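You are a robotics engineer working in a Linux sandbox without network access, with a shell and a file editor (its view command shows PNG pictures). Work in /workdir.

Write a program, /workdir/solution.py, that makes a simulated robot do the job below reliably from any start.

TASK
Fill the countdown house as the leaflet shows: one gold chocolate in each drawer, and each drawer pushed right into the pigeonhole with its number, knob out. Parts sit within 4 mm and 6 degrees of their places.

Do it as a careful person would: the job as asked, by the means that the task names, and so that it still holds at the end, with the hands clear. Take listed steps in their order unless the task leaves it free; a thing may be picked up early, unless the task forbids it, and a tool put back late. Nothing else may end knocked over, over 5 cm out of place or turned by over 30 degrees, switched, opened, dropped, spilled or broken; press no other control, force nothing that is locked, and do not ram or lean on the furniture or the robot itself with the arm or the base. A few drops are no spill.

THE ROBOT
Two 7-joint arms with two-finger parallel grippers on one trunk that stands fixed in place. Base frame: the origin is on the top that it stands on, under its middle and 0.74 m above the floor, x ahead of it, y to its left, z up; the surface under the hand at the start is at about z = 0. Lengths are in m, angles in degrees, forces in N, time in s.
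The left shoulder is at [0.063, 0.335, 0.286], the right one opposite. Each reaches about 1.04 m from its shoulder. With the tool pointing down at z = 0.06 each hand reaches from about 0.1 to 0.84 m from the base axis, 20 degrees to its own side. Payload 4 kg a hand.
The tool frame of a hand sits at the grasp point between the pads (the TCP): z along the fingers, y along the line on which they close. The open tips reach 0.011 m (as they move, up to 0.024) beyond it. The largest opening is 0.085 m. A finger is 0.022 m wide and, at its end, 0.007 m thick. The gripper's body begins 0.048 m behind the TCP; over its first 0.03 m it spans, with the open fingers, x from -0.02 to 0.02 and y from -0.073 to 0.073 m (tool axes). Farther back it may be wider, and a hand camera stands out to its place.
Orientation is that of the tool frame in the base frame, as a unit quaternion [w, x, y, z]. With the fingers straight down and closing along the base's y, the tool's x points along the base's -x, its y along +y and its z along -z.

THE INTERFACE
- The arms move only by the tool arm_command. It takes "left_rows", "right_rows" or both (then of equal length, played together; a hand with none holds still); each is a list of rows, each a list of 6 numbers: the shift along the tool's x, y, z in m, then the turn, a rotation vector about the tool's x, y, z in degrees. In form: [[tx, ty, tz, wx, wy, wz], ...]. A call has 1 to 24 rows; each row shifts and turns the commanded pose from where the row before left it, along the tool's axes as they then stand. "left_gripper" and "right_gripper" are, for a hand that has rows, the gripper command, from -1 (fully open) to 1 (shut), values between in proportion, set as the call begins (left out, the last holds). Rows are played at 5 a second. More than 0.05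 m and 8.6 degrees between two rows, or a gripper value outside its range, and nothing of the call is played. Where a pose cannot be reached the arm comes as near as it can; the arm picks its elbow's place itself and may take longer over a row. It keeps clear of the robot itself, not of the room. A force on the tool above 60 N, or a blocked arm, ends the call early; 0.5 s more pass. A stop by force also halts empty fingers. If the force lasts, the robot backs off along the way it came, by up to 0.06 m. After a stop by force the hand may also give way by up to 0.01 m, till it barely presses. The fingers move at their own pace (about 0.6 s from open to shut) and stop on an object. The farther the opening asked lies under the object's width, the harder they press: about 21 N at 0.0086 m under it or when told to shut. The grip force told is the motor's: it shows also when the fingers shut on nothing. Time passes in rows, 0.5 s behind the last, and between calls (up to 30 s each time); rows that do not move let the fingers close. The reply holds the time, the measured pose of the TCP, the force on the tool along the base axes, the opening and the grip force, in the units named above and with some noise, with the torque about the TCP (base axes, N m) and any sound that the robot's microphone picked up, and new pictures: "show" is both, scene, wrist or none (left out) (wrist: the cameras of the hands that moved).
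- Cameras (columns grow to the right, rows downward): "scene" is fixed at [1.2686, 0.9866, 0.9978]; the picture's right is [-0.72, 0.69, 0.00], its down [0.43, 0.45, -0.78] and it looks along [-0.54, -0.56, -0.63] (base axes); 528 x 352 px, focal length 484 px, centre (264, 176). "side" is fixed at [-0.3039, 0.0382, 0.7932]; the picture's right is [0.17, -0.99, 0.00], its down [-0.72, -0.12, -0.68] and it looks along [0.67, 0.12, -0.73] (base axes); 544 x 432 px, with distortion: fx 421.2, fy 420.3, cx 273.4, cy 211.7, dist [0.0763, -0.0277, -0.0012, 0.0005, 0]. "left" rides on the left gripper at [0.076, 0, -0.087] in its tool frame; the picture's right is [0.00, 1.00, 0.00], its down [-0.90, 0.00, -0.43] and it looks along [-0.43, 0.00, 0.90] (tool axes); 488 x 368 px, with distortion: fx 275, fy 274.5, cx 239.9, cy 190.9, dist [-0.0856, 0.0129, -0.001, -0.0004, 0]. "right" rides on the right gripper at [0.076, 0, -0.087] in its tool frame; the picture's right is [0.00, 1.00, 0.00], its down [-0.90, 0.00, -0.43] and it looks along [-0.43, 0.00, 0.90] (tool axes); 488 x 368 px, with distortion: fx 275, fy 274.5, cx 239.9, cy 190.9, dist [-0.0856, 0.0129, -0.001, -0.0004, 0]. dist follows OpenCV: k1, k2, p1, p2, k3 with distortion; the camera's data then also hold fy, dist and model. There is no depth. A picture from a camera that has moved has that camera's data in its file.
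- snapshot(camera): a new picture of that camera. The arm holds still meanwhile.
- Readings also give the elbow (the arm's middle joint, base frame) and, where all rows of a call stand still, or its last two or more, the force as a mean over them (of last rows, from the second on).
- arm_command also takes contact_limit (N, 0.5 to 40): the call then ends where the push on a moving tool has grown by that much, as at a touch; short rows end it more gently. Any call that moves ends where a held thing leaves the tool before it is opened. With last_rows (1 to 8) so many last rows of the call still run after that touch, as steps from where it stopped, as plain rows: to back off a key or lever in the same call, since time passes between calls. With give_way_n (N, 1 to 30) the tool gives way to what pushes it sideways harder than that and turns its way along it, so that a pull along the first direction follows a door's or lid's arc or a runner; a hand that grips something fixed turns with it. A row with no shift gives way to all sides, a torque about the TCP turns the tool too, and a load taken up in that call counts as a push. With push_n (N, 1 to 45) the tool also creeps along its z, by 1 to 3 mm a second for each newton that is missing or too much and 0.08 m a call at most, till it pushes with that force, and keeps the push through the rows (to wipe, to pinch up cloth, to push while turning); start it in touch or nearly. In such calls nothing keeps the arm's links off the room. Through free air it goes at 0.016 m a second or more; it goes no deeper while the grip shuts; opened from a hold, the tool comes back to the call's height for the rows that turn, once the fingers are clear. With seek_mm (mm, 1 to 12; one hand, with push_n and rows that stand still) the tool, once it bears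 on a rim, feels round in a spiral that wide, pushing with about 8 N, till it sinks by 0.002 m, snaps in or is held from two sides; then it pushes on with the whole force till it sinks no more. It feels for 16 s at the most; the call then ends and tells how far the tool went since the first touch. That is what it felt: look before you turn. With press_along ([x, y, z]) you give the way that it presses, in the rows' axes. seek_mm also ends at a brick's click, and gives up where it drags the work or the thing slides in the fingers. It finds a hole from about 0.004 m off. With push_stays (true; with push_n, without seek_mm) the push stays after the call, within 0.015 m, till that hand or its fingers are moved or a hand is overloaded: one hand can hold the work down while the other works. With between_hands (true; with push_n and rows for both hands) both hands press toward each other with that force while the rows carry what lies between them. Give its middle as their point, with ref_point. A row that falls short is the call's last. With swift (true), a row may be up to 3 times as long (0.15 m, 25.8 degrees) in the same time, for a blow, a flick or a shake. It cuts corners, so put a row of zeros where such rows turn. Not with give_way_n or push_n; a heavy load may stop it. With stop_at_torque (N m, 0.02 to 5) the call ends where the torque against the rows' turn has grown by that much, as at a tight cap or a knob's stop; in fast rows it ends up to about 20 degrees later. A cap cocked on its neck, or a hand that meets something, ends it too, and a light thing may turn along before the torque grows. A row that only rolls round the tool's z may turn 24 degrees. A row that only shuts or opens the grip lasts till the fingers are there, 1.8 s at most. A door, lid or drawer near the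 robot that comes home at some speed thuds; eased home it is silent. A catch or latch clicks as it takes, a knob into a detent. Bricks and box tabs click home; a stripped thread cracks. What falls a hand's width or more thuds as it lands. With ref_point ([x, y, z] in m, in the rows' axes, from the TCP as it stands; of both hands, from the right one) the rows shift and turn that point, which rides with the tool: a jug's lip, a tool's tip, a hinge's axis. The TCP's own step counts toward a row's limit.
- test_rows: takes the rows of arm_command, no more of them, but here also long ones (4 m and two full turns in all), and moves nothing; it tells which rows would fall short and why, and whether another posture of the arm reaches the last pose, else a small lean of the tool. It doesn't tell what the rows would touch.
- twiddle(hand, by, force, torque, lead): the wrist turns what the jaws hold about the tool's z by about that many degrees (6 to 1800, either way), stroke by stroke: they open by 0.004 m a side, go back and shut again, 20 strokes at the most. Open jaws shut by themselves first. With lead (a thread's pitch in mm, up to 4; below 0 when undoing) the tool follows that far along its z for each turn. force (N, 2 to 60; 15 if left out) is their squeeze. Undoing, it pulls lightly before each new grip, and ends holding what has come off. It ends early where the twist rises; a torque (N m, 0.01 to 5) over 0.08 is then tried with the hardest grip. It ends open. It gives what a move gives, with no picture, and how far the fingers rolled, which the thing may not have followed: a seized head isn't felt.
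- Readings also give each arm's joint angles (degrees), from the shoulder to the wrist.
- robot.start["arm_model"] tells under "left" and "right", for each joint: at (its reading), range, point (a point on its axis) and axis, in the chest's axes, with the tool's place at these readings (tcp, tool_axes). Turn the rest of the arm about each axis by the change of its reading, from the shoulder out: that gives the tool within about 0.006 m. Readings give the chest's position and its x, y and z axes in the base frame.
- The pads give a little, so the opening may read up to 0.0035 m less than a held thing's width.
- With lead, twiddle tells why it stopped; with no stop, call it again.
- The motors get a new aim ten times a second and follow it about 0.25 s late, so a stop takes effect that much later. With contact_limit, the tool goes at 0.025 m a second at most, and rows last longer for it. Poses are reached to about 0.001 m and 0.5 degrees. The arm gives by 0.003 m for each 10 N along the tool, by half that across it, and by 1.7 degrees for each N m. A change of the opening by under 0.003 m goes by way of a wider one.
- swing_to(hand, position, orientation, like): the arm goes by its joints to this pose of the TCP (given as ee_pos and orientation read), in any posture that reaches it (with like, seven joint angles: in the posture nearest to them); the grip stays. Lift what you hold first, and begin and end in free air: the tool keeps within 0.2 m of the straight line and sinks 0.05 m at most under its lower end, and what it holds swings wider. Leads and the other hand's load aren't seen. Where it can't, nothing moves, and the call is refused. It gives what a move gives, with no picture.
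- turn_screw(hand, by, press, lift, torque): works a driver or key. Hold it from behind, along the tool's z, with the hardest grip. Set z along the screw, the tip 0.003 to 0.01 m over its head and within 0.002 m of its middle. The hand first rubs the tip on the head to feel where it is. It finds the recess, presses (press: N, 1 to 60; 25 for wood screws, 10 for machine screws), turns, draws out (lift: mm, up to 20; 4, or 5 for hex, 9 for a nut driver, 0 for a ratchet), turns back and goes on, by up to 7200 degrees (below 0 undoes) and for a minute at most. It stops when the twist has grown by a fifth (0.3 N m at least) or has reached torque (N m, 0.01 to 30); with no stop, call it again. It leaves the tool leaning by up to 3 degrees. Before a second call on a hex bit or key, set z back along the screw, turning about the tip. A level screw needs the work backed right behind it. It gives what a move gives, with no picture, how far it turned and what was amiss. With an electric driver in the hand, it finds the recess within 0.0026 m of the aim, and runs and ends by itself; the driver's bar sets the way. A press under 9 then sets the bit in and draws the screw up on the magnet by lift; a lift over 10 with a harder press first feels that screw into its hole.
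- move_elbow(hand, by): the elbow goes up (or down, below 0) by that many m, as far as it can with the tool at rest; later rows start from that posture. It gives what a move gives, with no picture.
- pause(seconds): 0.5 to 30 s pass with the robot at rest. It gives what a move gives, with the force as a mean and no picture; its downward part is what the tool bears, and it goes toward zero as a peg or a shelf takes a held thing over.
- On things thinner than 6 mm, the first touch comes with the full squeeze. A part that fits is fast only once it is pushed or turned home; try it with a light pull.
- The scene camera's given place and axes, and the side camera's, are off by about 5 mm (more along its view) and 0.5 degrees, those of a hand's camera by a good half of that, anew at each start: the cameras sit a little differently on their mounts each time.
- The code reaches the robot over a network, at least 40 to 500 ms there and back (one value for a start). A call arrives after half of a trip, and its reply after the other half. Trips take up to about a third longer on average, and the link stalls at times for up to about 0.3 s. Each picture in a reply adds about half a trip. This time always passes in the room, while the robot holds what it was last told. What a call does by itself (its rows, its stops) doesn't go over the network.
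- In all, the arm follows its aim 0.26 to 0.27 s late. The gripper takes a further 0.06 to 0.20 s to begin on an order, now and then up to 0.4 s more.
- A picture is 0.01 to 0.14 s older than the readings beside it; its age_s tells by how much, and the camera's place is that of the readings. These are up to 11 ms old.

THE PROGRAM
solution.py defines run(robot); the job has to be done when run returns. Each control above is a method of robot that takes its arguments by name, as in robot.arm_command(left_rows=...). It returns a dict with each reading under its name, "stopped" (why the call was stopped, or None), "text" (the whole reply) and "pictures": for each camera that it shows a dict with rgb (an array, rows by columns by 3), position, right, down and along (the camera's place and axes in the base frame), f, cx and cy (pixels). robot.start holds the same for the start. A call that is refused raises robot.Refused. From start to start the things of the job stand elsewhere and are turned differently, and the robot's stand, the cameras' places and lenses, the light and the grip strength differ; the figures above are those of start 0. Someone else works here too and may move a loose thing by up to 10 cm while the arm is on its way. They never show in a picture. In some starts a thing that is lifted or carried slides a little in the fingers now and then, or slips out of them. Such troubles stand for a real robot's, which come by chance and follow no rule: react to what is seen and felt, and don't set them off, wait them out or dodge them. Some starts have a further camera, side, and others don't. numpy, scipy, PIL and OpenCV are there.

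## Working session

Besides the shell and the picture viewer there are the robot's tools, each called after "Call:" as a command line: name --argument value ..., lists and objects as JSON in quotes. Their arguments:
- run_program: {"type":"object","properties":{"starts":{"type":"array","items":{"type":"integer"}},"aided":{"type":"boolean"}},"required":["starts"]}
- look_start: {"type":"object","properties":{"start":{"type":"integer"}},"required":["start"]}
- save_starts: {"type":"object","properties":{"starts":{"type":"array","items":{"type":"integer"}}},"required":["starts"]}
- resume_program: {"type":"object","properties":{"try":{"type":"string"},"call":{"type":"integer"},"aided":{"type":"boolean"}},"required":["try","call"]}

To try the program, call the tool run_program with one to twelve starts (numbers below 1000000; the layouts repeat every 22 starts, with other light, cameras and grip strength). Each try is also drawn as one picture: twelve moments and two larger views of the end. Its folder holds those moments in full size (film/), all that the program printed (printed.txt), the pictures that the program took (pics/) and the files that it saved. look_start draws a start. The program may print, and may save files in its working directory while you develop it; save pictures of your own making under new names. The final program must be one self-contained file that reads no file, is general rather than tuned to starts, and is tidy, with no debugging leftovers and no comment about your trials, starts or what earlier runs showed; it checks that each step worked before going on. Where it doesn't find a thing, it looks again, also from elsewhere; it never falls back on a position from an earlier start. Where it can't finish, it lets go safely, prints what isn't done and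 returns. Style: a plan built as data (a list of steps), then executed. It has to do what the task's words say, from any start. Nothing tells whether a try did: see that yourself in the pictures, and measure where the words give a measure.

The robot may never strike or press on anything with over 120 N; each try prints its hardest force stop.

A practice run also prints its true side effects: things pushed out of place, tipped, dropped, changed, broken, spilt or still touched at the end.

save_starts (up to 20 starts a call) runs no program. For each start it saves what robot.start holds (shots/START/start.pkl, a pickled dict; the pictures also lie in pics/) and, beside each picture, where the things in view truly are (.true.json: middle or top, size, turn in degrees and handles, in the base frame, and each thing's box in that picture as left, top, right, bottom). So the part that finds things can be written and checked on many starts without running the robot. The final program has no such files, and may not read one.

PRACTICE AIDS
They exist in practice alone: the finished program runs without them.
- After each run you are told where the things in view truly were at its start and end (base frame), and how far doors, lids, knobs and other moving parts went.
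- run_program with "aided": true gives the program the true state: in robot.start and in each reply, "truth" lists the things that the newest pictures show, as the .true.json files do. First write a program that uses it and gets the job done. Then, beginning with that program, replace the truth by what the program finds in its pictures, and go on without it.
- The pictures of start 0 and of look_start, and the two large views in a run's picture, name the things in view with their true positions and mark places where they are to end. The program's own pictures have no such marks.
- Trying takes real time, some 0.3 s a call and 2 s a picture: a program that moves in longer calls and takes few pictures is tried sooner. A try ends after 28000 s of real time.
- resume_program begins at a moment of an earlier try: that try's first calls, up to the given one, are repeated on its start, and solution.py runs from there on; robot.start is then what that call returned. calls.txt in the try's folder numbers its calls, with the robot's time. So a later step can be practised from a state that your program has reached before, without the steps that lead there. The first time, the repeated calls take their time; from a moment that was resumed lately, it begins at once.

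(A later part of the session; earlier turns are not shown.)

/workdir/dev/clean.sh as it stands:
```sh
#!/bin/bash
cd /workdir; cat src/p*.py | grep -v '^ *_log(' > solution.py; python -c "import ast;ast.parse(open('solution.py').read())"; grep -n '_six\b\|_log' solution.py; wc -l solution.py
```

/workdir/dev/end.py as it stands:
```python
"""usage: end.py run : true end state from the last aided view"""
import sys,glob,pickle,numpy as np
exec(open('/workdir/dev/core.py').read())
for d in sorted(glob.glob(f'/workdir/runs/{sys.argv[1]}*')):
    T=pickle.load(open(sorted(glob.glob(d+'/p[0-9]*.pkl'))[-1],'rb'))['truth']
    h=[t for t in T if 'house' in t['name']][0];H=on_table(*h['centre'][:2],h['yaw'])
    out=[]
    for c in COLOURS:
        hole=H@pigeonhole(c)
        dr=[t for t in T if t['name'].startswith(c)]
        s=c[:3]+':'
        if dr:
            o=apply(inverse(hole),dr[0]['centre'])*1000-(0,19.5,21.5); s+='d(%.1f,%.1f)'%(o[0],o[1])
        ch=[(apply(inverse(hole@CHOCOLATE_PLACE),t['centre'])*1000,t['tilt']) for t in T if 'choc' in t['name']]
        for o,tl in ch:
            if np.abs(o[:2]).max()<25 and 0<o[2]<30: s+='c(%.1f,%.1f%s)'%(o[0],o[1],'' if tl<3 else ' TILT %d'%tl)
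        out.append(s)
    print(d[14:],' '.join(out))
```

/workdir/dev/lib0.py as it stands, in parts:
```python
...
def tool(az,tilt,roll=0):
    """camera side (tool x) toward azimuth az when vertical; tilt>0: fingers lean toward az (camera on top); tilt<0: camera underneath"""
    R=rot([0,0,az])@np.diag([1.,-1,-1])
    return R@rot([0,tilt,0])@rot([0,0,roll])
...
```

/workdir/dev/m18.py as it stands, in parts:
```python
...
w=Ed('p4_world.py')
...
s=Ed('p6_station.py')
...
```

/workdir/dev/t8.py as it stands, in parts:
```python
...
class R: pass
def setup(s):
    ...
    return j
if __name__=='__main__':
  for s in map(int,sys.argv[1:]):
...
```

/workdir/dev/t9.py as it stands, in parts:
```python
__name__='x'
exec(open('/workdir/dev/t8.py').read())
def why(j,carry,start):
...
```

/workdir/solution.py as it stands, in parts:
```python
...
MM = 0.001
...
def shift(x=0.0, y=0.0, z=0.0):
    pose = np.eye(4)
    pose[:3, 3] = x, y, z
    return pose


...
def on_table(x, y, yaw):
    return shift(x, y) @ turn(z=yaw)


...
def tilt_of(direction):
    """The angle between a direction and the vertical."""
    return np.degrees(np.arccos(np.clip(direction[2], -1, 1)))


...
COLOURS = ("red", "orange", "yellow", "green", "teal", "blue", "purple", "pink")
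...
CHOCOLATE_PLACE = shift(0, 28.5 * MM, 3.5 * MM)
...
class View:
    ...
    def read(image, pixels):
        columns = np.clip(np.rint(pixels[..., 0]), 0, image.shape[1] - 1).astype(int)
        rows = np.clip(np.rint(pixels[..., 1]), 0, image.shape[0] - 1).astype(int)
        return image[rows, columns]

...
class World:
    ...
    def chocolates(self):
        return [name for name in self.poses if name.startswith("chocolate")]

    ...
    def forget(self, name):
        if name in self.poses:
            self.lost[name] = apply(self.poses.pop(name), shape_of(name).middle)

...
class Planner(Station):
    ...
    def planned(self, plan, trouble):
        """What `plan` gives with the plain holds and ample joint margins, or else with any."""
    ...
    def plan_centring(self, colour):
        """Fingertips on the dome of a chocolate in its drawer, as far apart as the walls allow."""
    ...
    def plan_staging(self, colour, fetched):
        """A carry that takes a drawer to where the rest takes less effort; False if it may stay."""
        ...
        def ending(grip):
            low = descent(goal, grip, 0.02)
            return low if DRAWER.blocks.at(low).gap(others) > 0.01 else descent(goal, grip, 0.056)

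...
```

Call:
run_program --starts '[451,452,455]' --aided true

```text
start 451: the program ran to its end; ended at 1234 s after 483 calls; force stops 0; side effects: none; picture: runs/037_start451/film.png
truly, at the start (base frame, m): countdown house middle [0.235, -0.214, 0.109], turned 109.0 degrees; red little drawer middle [0.369, -0.525, 0.021], turned 90.0 degrees; gold chocolate middle [0.458, -0.1, 0.015], turned 94.0 degrees; orange little drawer middle [0.549, -0.442, 0.021], turned 95.0 degrees; gold chocolate middle [0.454, -0.046, 0.015], turned 134.0 degrees; yellow little drawer middle [0.423, -0.333, 0.021], turned 108.0 degrees; gold chocolate middle [0.451, 0.008, 0.015], turned 174.0 degrees; green little drawer middle [0.53, -0.625, 0.021], turned 107.0 degrees; gold chocolate middle [0.447, 0.062, 0.015], turned -146.0 degrees; teal little drawer middle [0.533, -0.338, 0.021], turned 74.0 degrees; gold chocolate middle [0.402, -0.104, 0.015], turned -106.0 degrees; blue little drawer middle [0.373, -0.42, 0.021], turned 99.0 degrees; gold chocolate middle [0.398, -0.05, 0.015], turned -66.0 degrees; purple little drawer middle [0.512, -0.542, 0.021], turned 80.0 degrees; gold chocolate middle [0.395, 0.004, 0.015], turned -26.0 degrees; pink little drawer middle [0.375, -0.61, 0.021], turned 125.0 degrees
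truly, at the end (base frame, m): countdown house middle [0.234, -0.215, 0.109], turned 109.0 degrees; red little drawer middle [0.291, -0.287, 0.107], turned 108.0 degrees; gold chocolate middle [0.282, -0.287, 0.101], turned 97.0 degrees; orange little drawer middle [0.273, -0.232, 0.107], turned 109.0 degrees; gold chocolate middle [0.246, -0.18, 0.101], turned 100.0 degrees; yellow little drawer middle [0.255, -0.178, 0.107], turned 109.0 degrees; gold chocolate middle [0.264, -0.235, 0.051], turned 173.0 degrees; green little drawer middle [0.236, -0.123, 0.107], turned 109.0 degrees; gold chocolate middle [0.227, -0.125, 0.051], turned -114.0 degrees; teal little drawer middle [0.291, -0.287, 0.057], turned 108.0 degrees; gold chocolate middle [0.263, -0.234, 0.101], turned -104.0 degrees; blue little drawer middle [0.273, -0.232, 0.057], turned 109.0 degrees; gold chocolate middle [0.228, -0.126, 0.101], turned -63.0 degrees; purple little drawer middle [0.255, -0.178, 0.057], turned 108.0 degrees; gold chocolate middle [0.283, -0.291, 0.051], turned -64.0 degrees; pink little drawer middle [0.236, -0.123, 0.057], turned 109.0 degrees

start 452: the program ran to its end; ended at 1459 s after 531 calls; force stops 0; side effects: none; picture: runs/037_start452/film.png
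truly, at the start (base frame, m): countdown house middle [0.228, -0.125, 0.109], turned 149.0 degrees; red little drawer middle [0.599, -0.309, 0.021], turned 140.0 degrees; gold chocolate middle [0.343, 0.104, 0.015], turned 126.0 degrees; orange little drawer middle [0.605, -0.154, 0.021], turned 107.0 degrees; gold chocolate middle [0.311, 0.148, 0.015], turned 166.0 degrees; yellow little drawer middle [0.49, -0.181, 0.021], turned 135.0 degrees; gold chocolate middle [0.279, 0.191, 0.015], turned -154.0 degrees; green little drawer middle [0.751, -0.278, 0.021], turned 140.0 degrees; gold chocolate middle [0.247, 0.235, 0.015], turned -114.0 degrees; teal little drawer middle [0.443, -0.028, 0.021], turned 132.0 degrees; gold chocolate middle [0.298, 0.071, 0.015], turned -74.0 degrees; blue little drawer middle [0.548, -0.253, 0.021], turned 131.0 degrees; gold chocolate middle [0.266, 0.114, 0.015], turned -34.0 degrees; purple little drawer middle [0.69, -0.223, 0.021], turned 150.0 degrees; gold chocolate middle [0.234, 0.158, 0.015], turned 6.0 degrees; pink little drawer middle [0.677, -0.364, 0.021], turned 140.0 degrees
truly, at the end (base frame, m): countdown house middle [0.228, -0.125, 0.109], turned 149.0 degrees; red little drawer middle [0.32, -0.142, 0.107], turned 149.0 degrees; gold chocolate middle [0.265, -0.122, 0.101], turned 161.0 degrees; orange little drawer middle [0.269, -0.114, 0.107], turned 149.0 degrees; gold chocolate middle [0.265, -0.121, 0.051], turned 166.0 degrees; yellow little drawer middle [0.219, -0.084, 0.107], turned 149.0 degrees; gold chocolate middle [0.212, -0.091, 0.051], turned -152.0 degrees; green little drawer middle [0.169, -0.054, 0.107], turned 149.0 degrees; gold chocolate middle [0.166, -0.061, 0.051], turned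 -114.0 degrees; teal little drawer middle [0.319, -0.143, 0.057], turned 149.0 degrees; gold chocolate middle [0.313, -0.151, 0.051], turned -58.0 degrees; blue little drawer middle [0.269, -0.114, 0.057], turned 149.0 degrees; gold chocolate middle [0.165, -0.062, 0.101], turned -37.0 degrees; purple little drawer middle [0.219, -0.083, 0.057], turned 149.0 degrees; gold chocolate middle [0.214, -0.09, 0.101], turned 6.0 degrees; pink little drawer middle [0.169, -0.054, 0.057], turned 149.0 degrees
Setback in the step to slide the orange drawer into its pigeonhole: the chocolate has slid in the orange drawer
Setback in the step to slide the orange drawer into its pigeonhole: the chocolate has slid in the orange drawer

start 455: the program ran to its end; ended at 1469 s after 515 calls; force stops 0; side effects: none; picture: runs/037_start455/film.png
truly, at the start (base frame, m): countdown house middle [0.212, -0.129, 0.109], turned 152.0 degrees; red little drawer middle [0.591, -0.312, 0.021], turned 127.0 degrees; gold chocolate middle [0.321, 0.062, 0.015], turned 127.0 degrees; orange little drawer middle [0.63, -0.142, 0.021], turned 123.0 degrees; gold chocolate middle [0.289, 0.105, 0.015], turned 167.0 degrees; yellow little drawer middle [0.459, -0.164, 0.021], turned 111.0 degrees; gold chocolate middle [0.257, 0.148, 0.015], turned -153.0 degrees; green little drawer middle [0.717, -0.409, 0.021], turned 123.0 degrees; gold chocolate middle [0.224, 0.192, 0.015], turned -113.0 degrees; teal little drawer middle [0.489, -0.005, 0.021], turned 109.0 degrees; gold chocolate middle [0.276, 0.028, 0.015], turned -73.0 degrees; blue little drawer middle [0.496, -0.262, 0.021], turned 111.0 degrees; gold chocolate middle [0.244, 0.072, 0.015], turned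 -33.0 degrees; purple little drawer middle [0.679, -0.232, 0.021], turned 150.0 degrees; gold chocolate middle [0.212, 0.115, 0.015], turned 7.0 degrees; pink little drawer middle [0.65, -0.361, 0.021], turned 139.0 degrees
truly, at the end (base frame, m): countdown house middle [0.212, -0.129, 0.109], turned 152.0 degrees; red little drawer middle [0.304, -0.142, 0.107], turned 151.0 degrees; gold chocolate middle [0.301, -0.15, 0.101], turned 125.0 degrees; orange little drawer middle [0.252, -0.115, 0.107], turned 152.0 degrees; gold chocolate middle [0.194, -0.095, 0.101], turned 166.0 degrees; yellow little drawer middle [0.2, -0.088, 0.107], turned 152.0 degrees; gold chocolate middle [0.143, -0.068, 0.051], turned -154.0 degrees; green little drawer middle [0.149, -0.061, 0.107], turned 152.0 degrees; teal little drawer middle [0.303, -0.142, 0.057], turned 152.0 degrees; gold chocolate middle [0.247, -0.122, 0.101], turned -72.0 degrees; blue little drawer middle [0.252, -0.115, 0.057], turned 152.0 degrees; gold chocolate middle [0.301, -0.151, 0.051], turned -71.0 degrees; purple little drawer middle [0.201, -0.088, 0.057], turned 152.0 degrees; gold chocolate middle [0.247, -0.123, 0.051], turned 5.0 degrees; pink little drawer middle [0.149, -0.061, 0.057], turned 152.0 degrees; gold chocolate middle [0.143, -0.067, 0.101], turned 83.0 degrees
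Setback in the step to have the chocolate upright in the middle of the green drawer: no hand can reach into the green drawer
```

```bash
cd /workdir; export OMP_NUM_THREADS=1; python dev/fin.py 037; python dev/t57.py 037; grep -n "STEP\|SETBACK\|pinch\|centred\|filled" runs/037_start455/log.txt | sed -n 1,200p | grep -A14 -B6 "no hand"
```

```text
037_start451 
  @0s/v0: SURVEY 
  red@166s/v11: b b F S P 
  orange@303s/v23: b b F S P 
  yellow@419s/v35: b b F S 
  green@550s/v44: b b F S P 
  teal@698s/v57: b b F S 
  blue@837s/v68: b b F S P 
  purple@948s/v80: b b F S P 
  pink@1075s/v92: b b F S P 
  @1211s/v106: INSPECT
037_start452 
  @0s/v0: SURVEY 
  red@183s/v12: b b F S 
  orange@365s/v22: b b F C p(1.5/12 ['0']) S [L236 v32 the chocolate has slid in the orange drawer] b C S [L267 v37 the chocolate has slid in the orange drawer] FIND E(L294 3 8.53 true ['0']) b C p(1.1/12 ['0']) S 
  yellow@690s/v49: b b F S P 
  green@832s/v62: b b F S P 
  teal@965s/v74: b F S 
  blue@1042s/v81: b b F S 
  purple@1164s/v91: b b F S 
  pink@1287s/v102: b b F S P 
  @1423s/v116: INSPECT
037_start455 
  @0s/v0: SURVEY 
  red@192s/v12: b b F S 
  orange@324s/v22: b b F S 
  yellow@456s/v33: b b F S P 
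  green@589s/v45: b b F C [L397 v51 no hand can reach into the green drawer] b b C S P 
  teal@792s/v62: b b F S 
  blue@907s/v72: b b F S 
  purple@1032s/v82: b b F S 
  pink@1159s/v92: FIND E(L759 3 0.0 true ['0']) CHOC E(L776 1 0.0 true ['0']) b b F S P 
  @1433s/v111: INSPECT
037_start452 ora w 12.0 off [-1.5  6.2] hand [ 1.3 -6.7] choc [ 1.8 -5.3] drawer [-0.4 -0.9] end [0.8 1.7] 0.0, 0.4, 1.0
037_start452 ora w 12.0 off [4.3 1.2] hand [-5.3 -1.3] choc [-5.4 -1.7] drawer [0. 0.] end [-1.1 -0.5] 1.2, -0.6, 1.5
329:STEP push the yellow drawer right in
346:STEP have the green drawer at hand
367:STEP have the green drawer at hand
368:STEP put a chocolate into the green drawer
395:filled [ 2.5 -0.   0. ]
396:STEP have the chocolate upright in the middle of the green drawer
397:SETBACK no hand can reach into the green drawer
401:STEP have the green drawer at hand
420:STEP have the green drawer at hand
421:STEP have the chocolate upright in the middle of the green drawer
425:STEP slide the green drawer into its pigeonhole
464:STEP push the green drawer right in
481:STEP have the teal drawer at hand
501:STEP have the teal drawer at hand
502:STEP put a chocolate into the teal drawer
529:filled [-1.  0.  0.]
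530:STEP slide the teal drawer into its pigeonhole
568:STEP have the blue drawer at hand
588:STEP have the blue drawer at hand
589:STEP put a chocolate into the blue drawer
616:filled [ 2.  0. -0.]
```

```bash
cd /workdir; export OMP_NUM_THREADS=1; python dev/end.py 037; dev/clean.sh; awk 'length>110' solution.py; cp solution.py dev/clean_038.py; cp -r src dev/src_038
cat > dev/t62.py <<'EOF'
exec(open('/workdir/dev/t8.py').read().split("if __name__")[0])
def case(s,c,pose,off,suspect=False):
    j=setup(s);w=j.world
    order=list(COLOURS)
    for k in order[:order.index(c)]:
        w.forget(k);w.housed[k]=0
    for n in w.chocolates()[:order.index(c)+1]: w.forget(n)
    w.poses[c]=pose;w.filled[c]=R();w.filled[c].pose=shift(*np.multiply(off,MM),0)@CHOCOLATE_PLACE;w.mishap=suspect
    j.busy=j.hands[1];t=time.process_time();out=f'{s} {c} {off} sus={suspect}: '
    for _ in range(4):
        try:
            h,g,_,_=j.planned(lambda:j.plan_centring(c),'NOCENTRE');out+='C%s%.0f%s '%(h.side[0],tilt_of(-g.tool[:3,2]),'!'*j.strained)
            if not j.strained: break
        except Setback as e: out+=str(e)+' '
        k=j.planned(lambda:j.plan_staging(c,True),'NOFETCH')
        if not k: out+='STAYS ';break
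        w.poses[c]=k.ending[-1];out+='F%s(%.0f,%.0f) '%(k.hand.side[0],*k.ending[-1][:2,3]*1000)
    print(out,'%.0fs'%(time.process_time()-t),flush=True)
for sus in (True,False):
    case(11,'teal',on_table(.3965,-.2955,127),(-.5,13),sus)
    case(11,'teal',on_table(.3965,-.2955,127),(8,2),sus)
EOF
cd dev; timeout 200 python t62.py
```

```text
037_start451 red:d(0.4,0.5)c(3.3,0.1) ora:d(0.2,-0.3)c(1.6,0.8) yel:d(-0.9,-0.9)c(0.2,-0.7) gre:d(-0.7,-0.8)c(-0.9,-1.3) tea:d(0.4,0.5)c(-0.8,0.4) blu:d(0.2,-0.3)c(0.3,0.1) pur:d(-0.9,-0.9) pin:d(-0.7,-0.8)c(0.4,-0.7)
037_start452 red:d(-0.6,-1.8) ora:d(-0.5,0.5)c(-1.2,0.4) yel:d(-0.2,0.5)c(1.0,-0.8) gre:d(0.1,0.5)c(-0.6,0.4) tea:d(-0.3,-0.4)c(0.7,0.5) blu:d(-0.5,0.5)c(-0.7,-0.5) pur:d(0.3,-0.4)c(2.2,1.1) pin:d(0.1,0.5)c(-0.9,-0.9)
037_start455 red:d(-0.3,-0.7)c(-1.4,-1.2) ora:d(0.3,-0.1)c(1.4,-0.6) yel:d(0.8,0.4)c(2.9,0.4) gre:d(0.5,0.5) tea:d(0.5,-0.2)c(-1.9,-0.4) blu:d(0.3,-0.1)c(0.9,0.3) pur:d(-0.0,-0.0)c(2.0,-0.0) pin:d(0.5,0.5)c(2.6,0.5)
2531 solution.py
11 teal (-0.5, 13) sus=True: NOCENTRE Fr(463,-231) Cr0  1s
11 teal (8, 2) sus=True: NOCENTRE Fr(463,-231) Cr0  1s
11 teal (-0.5, 13) sus=False: NOCENTRE Fr(492,-253) Cr14  3s
11 teal (8, 2) sus=False: NOCENTRE Fr(463,-231) Cr14  1s
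```

Call:
run_program --starts '[473,474,475,476,477,478,479,480,481,482,483]'

```text
start 473: the program ran to its end; ended at 1378 s after 527 calls; force stops 0; side effects: none; picture: runs/038_start473/film.png
truly, at the start (base frame, m): countdown house middle [0.235, -0.214, 0.109], turned 109.0 degrees; red little drawer middle [0.369, -0.525, 0.021], turned 90.0 degrees; gold chocolate middle [0.458, -0.1, 0.015], turned 94.0 degrees; orange little drawer middle [0.55, -0.441, 0.021], turned 95.0 degrees; gold chocolate middle [0.454, -0.046, 0.015], turned 134.0 degrees; yellow little drawer middle [0.423, -0.333, 0.021], turned 108.0 degrees; gold chocolate middle [0.451, 0.008, 0.015], turned 174.0 degrees; green little drawer middle [0.531, -0.625, 0.021], turned 107.0 degrees; gold chocolate middle [0.447, 0.062, 0.015], turned -146.0 degrees; teal little drawer middle [0.533, -0.338, 0.021], turned 74.0 degrees; gold chocolate middle [0.402, -0.104, 0.015], turned -106.0 degrees; blue little drawer middle [0.373, -0.42, 0.021], turned 99.0 degrees; gold chocolate middle [0.398, -0.05, 0.015], turned -66.0 degrees; purple little drawer middle [0.512, -0.542, 0.021], turned 80.0 degrees; gold chocolate middle [0.395, 0.004, 0.015], turned -26.0 degrees; pink little drawer middle [0.375, -0.609, 0.021], turned 125.0 degrees
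truly, at the end (base frame, m): countdown house middle [0.235, -0.214, 0.109], turned 109.0 degrees; red little drawer middle [0.292, -0.286, 0.107], turned 109.0 degrees; gold chocolate middle [0.245, -0.181, 0.101], turned 65.0 degrees; orange little drawer middle [0.273, -0.231, 0.107], turned 109.0 degrees; gold chocolate middle [0.284, -0.287, 0.101], turned 137.0 degrees; yellow little drawer middle [0.255, -0.178, 0.107], turned 109.0 degrees; gold chocolate middle [0.266, -0.233, 0.051], turned 174.0 degrees; green little drawer middle [0.236, -0.121, 0.107], turned 109.0 degrees; gold chocolate middle [0.227, -0.124, 0.051], turned -149.0 degrees; teal little drawer middle [0.292, -0.286, 0.057], turned 109.0 degrees; gold chocolate middle [0.225, -0.125, 0.101], turned -104.0 degrees; blue little drawer middle [0.273, -0.231, 0.057], turned 109.0 degrees; gold chocolate middle [0.265, -0.233, 0.101], turned -64.0 degrees; purple little drawer middle [0.255, -0.177, 0.057], turned 109.0 degrees; gold chocolate middle [0.283, -0.29, 0.051], turned -26.0 degrees; pink little drawer middle [0.236, -0.122, 0.057], turned 109.0 degrees
Setback in the step to put a chocolate into the red drawer: stopped in row 2 (right hand): the force on the tool changed by as much as was asked

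start 474: the program ran to its end; ended at 1323 s after 508 calls; force stops 0; side effects: none; picture: runs/038_start474/film.png
truly, at the start (base frame, m): countdown house middle [0.228, -0.125, 0.109], turned 149.0 degrees; red little drawer middle [0.599, -0.309, 0.021], turned 140.0 degrees; gold chocolate middle [0.343, 0.104, 0.015], turned 126.0 degrees; orange little drawer middle [0.605, -0.154, 0.021], turned 107.0 degrees; gold chocolate middle [0.311, 0.148, 0.015], turned 166.0 degrees; yellow little drawer middle [0.49, -0.181, 0.021], turned 135.0 degrees; gold chocolate middle [0.279, 0.191, 0.015], turned -154.0 degrees; green little drawer middle [0.751, -0.278, 0.021], turned 140.0 degrees; gold chocolate middle [0.247, 0.235, 0.015], turned -114.0 degrees; teal little drawer middle [0.443, -0.028, 0.021], turned 132.0 degrees; gold chocolate middle [0.298, 0.071, 0.015], turned -74.0 degrees; blue little drawer middle [0.548, -0.253, 0.021], turned 131.0 degrees; gold chocolate middle [0.266, 0.114, 0.015], turned -34.0 degrees; purple little drawer middle [0.69, -0.223, 0.021], turned 150.0 degrees; gold chocolate middle [0.234, 0.158, 0.015], turned 6.0 degrees; pink little drawer middle [0.677, -0.364, 0.021], turned 140.0 degrees
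truly, at the end (base frame, m): countdown house middle [0.228, -0.126, 0.109], turned 149.0 degrees; red little drawer middle [0.318, -0.143, 0.107], turned 149.0 degrees; gold chocolate middle [0.314, -0.15, 0.101], turned 159.0 degrees; orange little drawer middle [0.269, -0.114, 0.107], turned 149.0 degrees; gold chocolate middle [0.315, -0.151, 0.051], turned -173.0 degrees; yellow little drawer middle [0.219, -0.085, 0.107], turned 149.0 degrees; gold chocolate middle [0.214, -0.093, 0.051], turned -157.0 degrees; green little drawer middle [0.168, -0.054, 0.107], turned 149.0 degrees; gold chocolate middle [0.166, -0.062, 0.051], turned -112.0 degrees; teal little drawer middle [0.319, -0.144, 0.057], turned 149.0 degrees; gold chocolate middle [0.264, -0.122, 0.101], turned -39.0 degrees; blue little drawer middle [0.269, -0.113, 0.057], turned 149.0 degrees; gold chocolate middle [0.264, -0.122, 0.051], turned -36.0 degrees; purple little drawer middle [0.219, -0.084, 0.057], turned 149.0 degrees; gold chocolate middle [0.165, -0.064, 0.101], turned 8.0 degrees; pink little drawer middle [0.17, -0.054, 0.057], turned 149.0 degrees
Setback in the step to have the red drawer at hand: red is no longer where it was
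Setback in the step to have the chocolate upright in the middle of the purple drawer: no hand can reach into the purple drawer

start 475: the program ran to its end; ended at 1462 s after 533 calls; force stops 0; side effects: none; picture: runs/038_start475/film.png
truly, at the start (base frame, m): countdown house middle [0.244, 0.042, 0.109], turned 69.0 degrees; red little drawer middle [0.414, -0.332, 0.021], turned 88.0 degrees; gold chocolate middle [0.391, 0.278, 0.015], turned 95.0 degrees; orange little drawer middle [0.545, -0.241, 0.021], turned 95.0 degrees; gold chocolate middle [0.386, 0.332, 0.015], turned 135.0 degrees; yellow little drawer middle [0.424, -0.12, 0.021], turned 70.0 degrees; gold chocolate middle [0.381, 0.385, 0.015], turned 175.0 degrees; green little drawer middle [0.545, -0.412, 0.021], turned 75.0 degrees; gold chocolate middle [0.376, 0.439, 0.015], turned -145.0 degrees; teal little drawer middle [0.539, -0.022, 0.021], turned 67.0 degrees; gold chocolate middle [0.335, 0.273, 0.015], turned -105.0 degrees; blue little drawer middle [0.431, -0.244, 0.021], turned 63.0 degrees; gold chocolate middle [0.33, 0.326, 0.015], turned -65.0 degrees; purple little drawer middle [0.529, -0.322, 0.021], turned 92.0 degrees; gold chocolate middle [0.325, 0.38, 0.015], turned -25.0 degrees; pink little drawer middle [0.435, -0.437, 0.021], turned 96.0 degrees
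truly, at the end (base frame, m): countdown house middle [0.244, 0.042, 0.109], turned 69.0 degrees; red little drawer middle [0.242, -0.05, 0.107], turned 69.0 degrees; gold chocolate middle [0.235, -0.045, 0.101], turned 95.0 degrees; orange little drawer middle [0.263, 0.004, 0.107], turned 69.0 degrees; gold chocolate middle [0.255, 0.008, 0.101], turned 133.0 degrees; yellow little drawer middle [0.284, 0.058, 0.107], turned 69.0 degrees; gold chocolate middle [0.276, 0.061, 0.101], turned 172.0 degrees; green little drawer middle [0.305, 0.112, 0.107], turned 69.0 degrees; gold chocolate middle [0.298, 0.115, 0.101], turned -140.0 degrees; teal little drawer middle [0.242, -0.05, 0.057], turned 69.0 degrees; gold chocolate middle [0.232, -0.047, 0.051], turned -104.0 degrees; blue little drawer middle [0.263, 0.003, 0.057], turned 69.0 degrees; gold chocolate middle [0.298, 0.116, 0.051], turned -24.0 degrees; purple little drawer middle [0.284, 0.058, 0.057], turned 69.0 degrees; gold chocolate middle [0.254, 0.005, 0.051], turned 15.0 degrees; pink little drawer middle [0.305, 0.111, 0.057], turned 69.0 degrees
Setback in the step to slide the orange drawer into its pigeonhole: the chocolate has slid in the orange drawer

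start 476: the program ran to its end; ended at 1309 s after 521 calls; force stops 0; side effects: none; picture: runs/038_start476/film.png
truly, at the start (base frame, m): countdown house middle [0.251, -0.123, 0.109], turned 124.0 degrees; red little drawer middle [0.599, -0.31, 0.021], turned 138.0 degrees; gold chocolate middle [0.284, 0.137, 0.015], turned 138.0 degrees; orange little drawer middle [0.614, -0.159, 0.021], turned 148.0 degrees; gold chocolate middle [0.244, 0.174, 0.015], turned 178.0 degrees; yellow little drawer middle [0.469, -0.042, 0.021], turned 165.0 degrees; gold chocolate middle [0.204, 0.21, 0.015], turned -142.0 degrees; green little drawer middle [0.742, -0.261, 0.021], turned 140.0 degrees; gold chocolate middle [0.164, 0.246, 0.015], turned -102.0 degrees; teal little drawer middle [0.585, -0.077, 0.021], turned 134.0 degrees; gold chocolate middle [0.247, 0.096, 0.015], turned -62.0 degrees; blue little drawer middle [0.475, -0.283, 0.021], turned 154.0 degrees; gold chocolate middle [0.207, 0.132, 0.015], turned -22.0 degrees; purple little drawer middle [0.664, -0.232, 0.021], turned 133.0 degrees; gold chocolate middle [0.167, 0.168, 0.015], turned 18.0 degrees; pink little drawer middle [0.688, -0.37, 0.021], turned 169.0 degrees
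truly, at the end (base frame, m): countdown house middle [0.251, -0.123, 0.109], turned 124.0 degrees; red little drawer middle [0.325, -0.179, 0.107], turned 124.0 degrees; gold chocolate middle [0.284, -0.133, 0.101], turned 136.0 degrees; orange little drawer middle [0.293, -0.13, 0.107], turned 124.0 degrees; gold chocolate middle [0.221, -0.038, 0.101], turned 178.0 degrees; yellow little drawer middle [0.261, -0.083, 0.107], turned 124.0 degrees; gold chocolate middle [0.285, -0.135, 0.051], turned -104.0 degrees; green little drawer middle [0.228, -0.033, 0.107], turned 124.0 degrees; gold chocolate middle [0.219, -0.038, 0.051], turned -107.0 degrees; teal little drawer middle [0.325, -0.178, 0.057], turned 124.0 degrees; gold chocolate middle [0.317, -0.183, 0.101], turned -63.0 degrees; blue little drawer middle [0.293, -0.13, 0.057], turned 124.0 degrees; gold chocolate middle [0.253, -0.088, 0.101], turned 12.0 degrees; purple little drawer middle [0.26, -0.082, 0.057], turned 124.0 degrees; gold chocolate middle [0.318, -0.183, 0.051], turned -14.0 degrees; pink little drawer middle [0.228, -0.034, 0.057], turned 124.0 degrees
Setback in the step to have the chocolate upright in the middle of the pink drawer: the chocolate in the pink drawer hasn't followed the fingers

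start 477: the program ran to its end; ended at 1656 s after 538 calls; force stops 0; side effects: none; picture: runs/038_start477/film.png
truly, at the start (base frame, m): countdown house middle [0.212, -0.129, 0.109], turned 152.0 degrees; red little drawer middle [0.591, -0.312, 0.021], turned 127.0 degrees; gold chocolate middle [0.321, 0.062, 0.015], turned 127.0 degrees; orange little drawer middle [0.63, -0.142, 0.021], turned 123.0 degrees; gold chocolate middle [0.289, 0.105, 0.015], turned 167.0 degrees; yellow little drawer middle [0.459, -0.164, 0.021], turned 111.0 degrees; gold chocolate middle [0.257, 0.148, 0.015], turned -153.0 degrees; green little drawer middle [0.717, -0.409, 0.021], turned 123.0 degrees; gold chocolate middle [0.224, 0.192, 0.015], turned -113.0 degrees; teal little drawer middle [0.489, -0.005, 0.021], turned 109.0 degrees; gold chocolate middle [0.276, 0.028, 0.015], turned -73.0 degrees; blue little drawer middle [0.496, -0.262, 0.021], turned 111.0 degrees; gold chocolate middle [0.244, 0.072, 0.015], turned -33.0 degrees; purple little drawer middle [0.679, -0.232, 0.021], turned 150.0 degrees; gold chocolate middle [0.212, 0.115, 0.015], turned 7.0 degrees; pink little drawer middle [0.65, -0.361, 0.021], turned 139.0 degrees
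truly, at the end (base frame, m): countdown house middle [0.212, -0.129, 0.109], turned 152.0 degrees; red little drawer middle [0.304, -0.142, 0.107], turned 152.0 degrees; gold chocolate middle [0.299, -0.15, 0.101], turned 126.0 degrees; orange little drawer middle [0.252, -0.115, 0.107], turned 152.0 degrees; gold chocolate middle [0.197, -0.096, 0.101], turned 163.0 degrees; yellow little drawer middle [0.202, -0.088, 0.107], turned 152.0 degrees; gold chocolate middle [0.299, -0.151, 0.051], turned 173.0 degrees; green little drawer middle [0.15, -0.061, 0.107], turned 152.0 degrees; gold chocolate middle [0.196, -0.096, 0.051], turned -109.0 degrees; teal little drawer middle [0.304, -0.142, 0.057], turned 152.0 degrees; gold chocolate middle [0.248, -0.123, 0.101], turned -70.0 degrees; blue little drawer middle [0.253, -0.116, 0.057], turned 152.0 degrees; gold chocolate middle [0.146, -0.07, 0.101], turned -35.0 degrees; purple little drawer middle [0.201, -0.088, 0.057], turned 152.0 degrees; gold chocolate middle [0.249, -0.123, 0.051], turned 7.0 degrees; pink little drawer middle [0.149, -0.061, 0.057], turned 152.0 degrees
Setback in the step to slide the purple drawer into its pigeonhole: stopped in row 7 (left hand): the held thing left the tool
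Setback in the step to put a chocolate into the pink drawer: the grip on chocolate 7 failed
Setback in the step to slide the pink drawer into its pigeonhole: the chocolate has slid in the pink drawer

start 478: the program ran to its end; ended at 2267 s after 793 calls; force stops 0; side effects: none; picture: runs/038_start478/film.png
truly, at the start (base frame, m): countdown house middle [0.363, 0.083, 0.109], turned -173.0 degrees; red little drawer middle [0.731, 0.127, 0.021], turned 164.0 degrees; gold chocolate middle [0.132, 0.195, 0.015], turned 176.0 degrees; orange little drawer middle [0.624, 0.322, 0.021], turned 179.0 degrees; gold chocolate middle [0.078, 0.199, 0.015], turned -144.0 degrees; yellow little drawer middle [0.446, 0.306, 0.021], turned -156.0 degrees; gold chocolate middle [0.024, 0.204, 0.015], turned -104.0 degrees; green little drawer middle [0.825, 0.354, 0.021], turned 161.0 degrees; gold chocolate middle [-0.029, 0.208, 0.015], turned -64.0 degrees; teal little drawer middle [0.549, 0.238, 0.021], turned 170.0 degrees; gold chocolate middle [0.128, 0.14, 0.015], turned -24.0 degrees; blue little drawer middle [0.639, 0.15, 0.021], turned -170.0 degrees; gold chocolate middle [0.074, 0.144, 0.015], turned 16.0 degrees; purple little drawer middle [0.753, 0.237, 0.021], turned -179.0 degrees; gold chocolate middle [0.02, 0.148, 0.015], turned 56.0 degrees; pink little drawer middle [0.848, 0.199, 0.021], turned -155.0 degrees
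truly, at the end (base frame, m): countdown house middle [0.363, 0.082, 0.109], turned -173.0 degrees; red little drawer middle [0.446, 0.124, 0.107], turned -173.0 degrees; gold chocolate middle [0.447, 0.116, 0.101], turned 177.0 degrees; orange little drawer middle [0.389, 0.117, 0.107], turned -174.0 degrees; gold chocolate middle [0.274, 0.095, 0.051], turned -145.0 degrees; yellow little drawer middle [0.331, 0.11, 0.107], turned -173.0 degrees; gold chocolate middle [0.275, 0.095, 0.101], turned -106.0 degrees; green little drawer middle [0.274, 0.103, 0.107], turned -173.0 degrees; gold chocolate middle [0.391, 0.108, 0.051], turned -62.0 degrees; teal little drawer middle [0.447, 0.123, 0.057], turned -173.0 degrees; gold chocolate middle [0.389, 0.11, 0.101], turned -19.0 degrees; blue little drawer middle [0.388, 0.118, 0.057], turned -171.0 degrees; gold chocolate middle [0.333, 0.102, 0.101], turned 70.0 degrees; purple little drawer middle [0.331, 0.11, 0.057], turned -173.0 degrees; gold chocolate middle [0.446, 0.115, 0.051], turned 51.0 degrees; pink little drawer middle [0.274, 0.103, 0.057], turned -173.0 degrees
Setback in the step to slide the orange drawer into its pigeonhole: stopped in row 9 (left hand): the held thing left the tool
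Setback in the step to have the chocolate upright in the middle of the orange drawer: the chocolate in the orange drawer hasn't followed the fingers
Setback in the step to put a chocolate into the yellow drawer: chocolate 4 has been lost from sight
Setback in the step to have the yellow drawer at hand: stopped in row 16 (left hand): the held thing left the tool
Setback in the step to slide the yellow drawer into its pigeonhole: stopped in row 20 (left hand): the held thing left the tool
Setback in the step to have the chocolate upright in the middle of the pink drawer: the chocolate in the pink drawer hasn't followed the fingers

start 479: the program ran to its end; ended at 1382 s after 500 calls; force stops 0; side effects: none; picture: runs/038_start479/film.png
truly, at the start (base frame, m): countdown house middle [0.265, -0.183, 0.109], turned 139.0 degrees; red little drawer middle [0.596, -0.303, 0.021], turned 147.0 degrees; gold chocolate middle [0.289, 0.103, 0.015], turned 126.0 degrees; orange little drawer middle [0.632, -0.137, 0.021], turned 140.0 degrees; gold chocolate middle [0.257, 0.146, 0.015], turned 166.0 degrees; yellow little drawer middle [0.4, -0.124, 0.021], turned 142.0 degrees; gold chocolate middle [0.225, 0.19, 0.015], turned -154.0 degrees; green little drawer middle [0.736, -0.27, 0.021], turned 157.0 degrees; gold chocolate middle [0.193, 0.234, 0.015], turned -114.0 degrees; teal little drawer middle [0.483, -0.006, 0.021], turned 115.0 degrees; gold chocolate middle [0.244, 0.07, 0.015], turned -74.0 degrees; blue little drawer middle [0.533, -0.23, 0.021], turned 103.0 degrees; gold chocolate middle [0.212, 0.113, 0.015], turned -34.0 degrees; purple little drawer middle [0.679, -0.201, 0.021], turned 125.0 degrees; gold chocolate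 middle [0.18, 0.157, 0.015], turned 6.0 degrees; pink little drawer middle [0.651, -0.447, 0.021], turned 156.0 degrees
truly, at the end (base frame, m): countdown house middle [0.265, -0.183, 0.109], turned 139.0 degrees; red little drawer middle [0.351, -0.217, 0.107], turned 139.0 degrees; gold chocolate middle [0.299, -0.184, 0.101], turned -161.0 degrees; orange little drawer middle [0.307, -0.178, 0.107], turned 139.0 degrees; gold chocolate middle [0.256, -0.147, 0.101], turned 167.0 degrees; yellow little drawer middle [0.264, -0.141, 0.107], turned 139.0 degrees; gold chocolate middle [0.344, -0.223, 0.051], turned 134.0 degrees; green little drawer middle [0.221, -0.103, 0.107], turned 139.0 degrees; gold chocolate middle [0.258, -0.148, 0.051], turned -118.0 degrees; teal little drawer middle [0.351, -0.217, 0.057], turned 139.0 degrees; gold chocolate middle [0.345, -0.224, 0.101], turned -37.0 degrees; blue little drawer middle [0.308, -0.179, 0.057], turned 139.0 degrees; gold chocolate middle [0.214, -0.11, 0.101], turned -31.0 degrees; purple little drawer middle [0.264, -0.14, 0.057], turned 139.0 degrees; gold chocolate middle [0.302, -0.187, 0.051], turned 5.0 degrees; pink little drawer middle [0.22, -0.103, 0.057], turned 139.0 degrees
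Setback in the step to have the chocolate upright in the middle of the red drawer: no hand can reach into the red drawer
Setback in the step to have the chocolate upright in the middle of the red drawer: the chocolate in the red drawer hasn't followed the fingers

start 480: the program ran to its end; ended at 1496 s after 571 calls; force stops 0; side effects: none; picture: runs/038_start480/film.png
truly, at the start (base frame, m): countdown house middle [0.268, -0.166, 0.109], turned 133.0 degrees; red little drawer middle [0.582, -0.303, 0.021], turned 127.0 degrees; gold chocolate middle [0.335, 0.052, 0.015], turned 141.0 degrees; orange little drawer middle [0.592, -0.15, 0.021], turned 114.0 degrees; gold chocolate middle [0.293, 0.086, 0.015], turned -179.0 degrees; yellow little drawer middle [0.423, -0.107, 0.021], turned 130.0 degrees; gold chocolate middle [0.251, 0.119, 0.015], turned -139.0 degrees; green little drawer middle [0.768, -0.285, 0.021], turned 93.0 degrees; gold chocolate middle [0.209, 0.153, 0.015], turned -99.0 degrees; teal little drawer middle [0.507, -0.043, 0.021], turned 121.0 degrees; gold chocolate middle [0.3, 0.008, 0.015], turned -59.0 degrees; blue little drawer middle [0.494, -0.248, 0.021], turned 116.0 degrees; gold chocolate middle [0.258, 0.042, 0.015], turned -19.0 degrees; purple little drawer middle [0.708, -0.207, 0.021], turned 116.0 degrees; gold chocolate middle [0.216, 0.076, 0.015], turned 21.0 degrees; pink little drawer middle [0.619, -0.385, 0.021], turned 133.0 degrees
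truly, at the end (base frame, m): countdown house middle [0.268, -0.166, 0.109], turned 133.0 degrees; red little drawer middle [0.349, -0.208, 0.107], turned 133.0 degrees; gold chocolate middle [0.342, -0.214, 0.101], turned 177.0 degrees; orange little drawer middle [0.311, -0.166, 0.107], turned 132.0 degrees; gold chocolate middle [0.225, -0.086, 0.101], turned 178.0 degrees; yellow little drawer middle [0.271, -0.123, 0.107], turned 133.0 degrees; gold chocolate middle [0.303, -0.172, 0.051], turned -105.0 degrees; green little drawer middle [0.232, -0.08, 0.107], turned 133.0 degrees; gold chocolate middle [0.263, -0.128, 0.051], turned -96.0 degrees; teal little drawer middle [0.35, -0.209, 0.057], turned 133.0 degrees; blue little drawer middle [0.31, -0.165, 0.057], turned 132.0 degrees; gold chocolate middle [0.262, -0.129, 0.101], turned -22.0 degrees; purple little drawer middle [0.272, -0.124, 0.057], turned 133.0 degrees; gold chocolate middle [0.345, -0.215, 0.051], turned 53.0 degrees; pink little drawer middle [0.232, -0.08, 0.057], turned 133.0 degrees; gold chocolate middle [0.224, -0.085, 0.051], turned 62.0 degrees
Setback in the step to slide the orange drawer into its pigeonhole: the chocolate has slid in the orange drawer
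Setback in the step to slide the orange drawer into its pigeonhole: the chocolate has slid in the orange drawer
Setback in the step to slide the teal drawer into its pigeonhole: the chocolate has slid in the teal drawer

start 481: the program ran to its end; ended at 1337 s after 489 calls; force stops 0; side effects: none; picture: runs/038_start481/film.png
truly, at the start (base frame, m): countdown house middle [0.229, -0.112, 0.109], turned 121.0 degrees; red little drawer middle [0.448, -0.302, 0.021], turned 145.0 degrees; gold chocolate middle [0.321, 0.171, 0.015], turned 147.0 degrees; orange little drawer middle [0.614, -0.126, 0.021], turned 118.0 degrees; gold chocolate middle [0.276, 0.201, 0.015], turned -173.0 degrees; yellow little drawer middle [0.406, -0.076, 0.021], turned 124.0 degrees; gold chocolate middle [0.231, 0.23, 0.015], turned -133.0 degrees; green little drawer middle [0.749, -0.289, 0.021], turned 125.0 degrees; gold chocolate middle [0.185, 0.259, 0.015], turned -93.0 degrees; teal little drawer middle [0.475, -0.118, 0.021], turned 146.0 degrees; gold chocolate middle [0.291, 0.124, 0.015], turned -53.0 degrees; blue little drawer middle [0.561, -0.305, 0.021], turned 133.0 degrees; gold chocolate middle [0.246, 0.154, 0.015], turned -13.0 degrees; purple little drawer middle [0.683, -0.221, 0.021], turned 114.0 degrees; gold chocolate middle [0.2, 0.183, 0.015], turned 27.0 degrees; pink little drawer middle [0.51, -0.396, 0.021], turned 122.0 degrees
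truly, at the end (base frame, m): countdown house middle [0.229, -0.112, 0.109], turned 121.0 degrees; red little drawer middle [0.301, -0.17, 0.107], turned 121.0 degrees; gold chocolate middle [0.263, -0.124, 0.101], turned 148.0 degrees; orange little drawer middle [0.271, -0.121, 0.107], turned 121.0 degrees; gold chocolate middle [0.202, -0.026, 0.101], turned -175.0 degrees; yellow little drawer middle [0.241, -0.071, 0.107], turned 121.0 degrees; gold chocolate middle [0.262, -0.125, 0.051], turned -133.0 degrees; green little drawer middle [0.211, -0.021, 0.107], turned 121.0 degrees; gold chocolate middle [0.204, -0.025, 0.051], turned -92.0 degrees; teal little drawer middle [0.3, -0.17, 0.057], turned 121.0 degrees; gold chocolate middle [0.292, -0.176, 0.101], turned -79.0 degrees; blue little drawer middle [0.27, -0.12, 0.057], turned 121.0 degrees; gold chocolate middle [0.233, -0.076, 0.101], turned -14.0 degrees; purple little drawer middle [0.24, -0.07, 0.057], turned 121.0 degrees; gold chocolate middle [0.293, -0.175, 0.051], turned 4.0 degrees; pink little drawer middle [0.21, -0.021, 0.057], turned 121.0 degrees

start 482: the program ran to its end; ended at 1342 s after 510 calls; force stops 0; side effects: none; picture: runs/038_start482/film.png
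truly, at the start (base frame, m): countdown house middle [0.254, -0.126, 0.109], turned 148.0 degrees; red little drawer middle [0.526, -0.374, 0.021], turned 166.0 degrees; gold chocolate middle [0.357, 0.098, 0.015], turned 140.0 degrees; orange little drawer middle [0.607, -0.127, 0.021], turned 139.0 degrees; gold chocolate middle [0.316, 0.133, 0.015], turned -180.0 degrees; yellow little drawer middle [0.436, -0.286, 0.021], turned 149.0 degrees; gold chocolate middle [0.274, 0.168, 0.015], turned -140.0 degrees; green little drawer middle [0.773, -0.284, 0.021], turned 120.0 degrees; gold chocolate middle [0.233, 0.202, 0.015], turned -100.0 degrees; teal little drawer middle [0.515, -0.054, 0.021], turned 162.0 degrees; gold chocolate middle [0.321, 0.055, 0.015], turned -60.0 degrees; blue little drawer middle [0.551, -0.205, 0.021], turned 138.0 degrees; gold chocolate middle [0.28, 0.09, 0.015], turned -20.0 degrees; purple little drawer middle [0.606, -0.284, 0.021], turned 146.0 degrees; gold chocolate middle [0.238, 0.125, 0.015], turned 20.0 degrees; pink little drawer middle [0.682, -0.379, 0.021], turned 144.0 degrees
truly, at the end (base frame, m): countdown house middle [0.253, -0.126, 0.109], turned 148.0 degrees; red little drawer middle [0.343, -0.146, 0.107], turned 148.0 degrees; gold chocolate middle [0.338, -0.155, 0.101], turned 140.0 degrees; orange little drawer middle [0.295, -0.116, 0.107], turned 148.0 degrees; gold chocolate middle [0.239, -0.09, 0.101], turned 176.0 degrees; yellow little drawer middle [0.245, -0.084, 0.107], turned 148.0 degrees; gold chocolate middle [0.191, -0.059, 0.101], turned -140.0 degrees; green little drawer middle [0.197, -0.053, 0.107], turned 148.0 degrees; gold chocolate middle [0.239, -0.092, 0.051],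 turned -97.0 degrees; teal little drawer middle [0.344, -0.147, 0.057], turned 148.0 degrees; gold chocolate middle [0.288, -0.123, 0.101], turned -59.0 degrees; blue little drawer middle [0.294, -0.115, 0.057], turned 148.0 degrees; gold chocolate middle [0.191, -0.061, 0.051], turned -22.0 degrees; purple little drawer middle [0.245, -0.084, 0.057], turned 148.0 degrees; gold chocolate middle [0.34, -0.154, 0.051], turned 9.0 degrees; pink little drawer middle [0.196, -0.053, 0.057], turned 148.0 degrees
Setback in the step to slide the orange drawer into its pigeonhole: the orange drawer catches in its pigeonhole

start 483: the program ran to its end; ended at 1246 s after 468 calls; force stops 0; side effects: none; picture: runs/038_start483/film.png
truly, at the start (base frame, m): countdown house middle [0.229, -0.151, 0.109], turned 142.0 degrees; red little drawer middle [0.549, -0.355, 0.021], turned 142.0 degrees; gold chocolate middle [0.334, 0.13, 0.015], turned 134.0 degrees; orange little drawer middle [0.618, -0.118, 0.021], turned 145.0 degrees; gold chocolate middle [0.297, 0.169, 0.015], turned 174.0 degrees; yellow little drawer middle [0.454, -0.13, 0.021], turned 147.0 degrees; gold chocolate middle [0.26, 0.209, 0.015], turned -146.0 degrees; green little drawer middle [0.77, -0.3, 0.021], turned 123.0 degrees; gold chocolate middle [0.223, 0.248, 0.015], turned -106.0 degrees; teal little drawer middle [0.52, -0.035, 0.021], turned 161.0 degrees; gold chocolate middle [0.293, 0.092, 0.015], turned -66.0 degrees; blue little drawer middle [0.497, -0.201, 0.021], turned 124.0 degrees; gold chocolate middle [0.256, 0.131, 0.015], turned -26.0 degrees; purple little drawer middle [0.604, -0.246, 0.021], turned 147.0 degrees; gold chocolate middle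 [0.219, 0.17, 0.015], turned 14.0 degrees; pink little drawer middle [0.611, -0.425, 0.021], turned 150.0 degrees
truly, at the end (base frame, m): countdown house middle [0.228, -0.151, 0.109], turned 142.0 degrees; red little drawer middle [0.316, -0.179, 0.107], turned 142.0 degrees; gold chocolate middle [0.265, -0.151, 0.101], turned 133.0 degrees; orange little drawer middle [0.271, -0.145, 0.107], turned 142.0 degrees; gold chocolate middle [0.174, -0.081, 0.101], turned 170.0 degrees; yellow little drawer middle [0.225, -0.108, 0.107], turned 143.0 degrees; gold chocolate middle [0.265, -0.152, 0.051], turned 178.0 degrees; green little drawer middle [0.179, -0.074, 0.107], turned 142.0 degrees; gold chocolate middle [0.174, -0.081, 0.051], turned -105.0 degrees; teal little drawer middle [0.316, -0.18, 0.057], turned 142.0 degrees; gold chocolate middle [0.31, -0.186, 0.101], turned -65.0 degrees; blue little drawer middle [0.27, -0.144, 0.057], turned 142.0 degrees; gold chocolate middle [0.218, -0.115, 0.101], turned -63.0 degrees; purple little drawer middle [0.225, -0.109, 0.057], turned 142.0 degrees; gold chocolate middle [0.31, -0.186, 0.051], turned -57.0 degrees; pink little drawer middle [0.179, -0.073, 0.057], turned 142.0 degrees
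Setback in the step to have the red drawer at hand: stopped in row 2 (right hand): the force on the tool changed by as much as was asked
```

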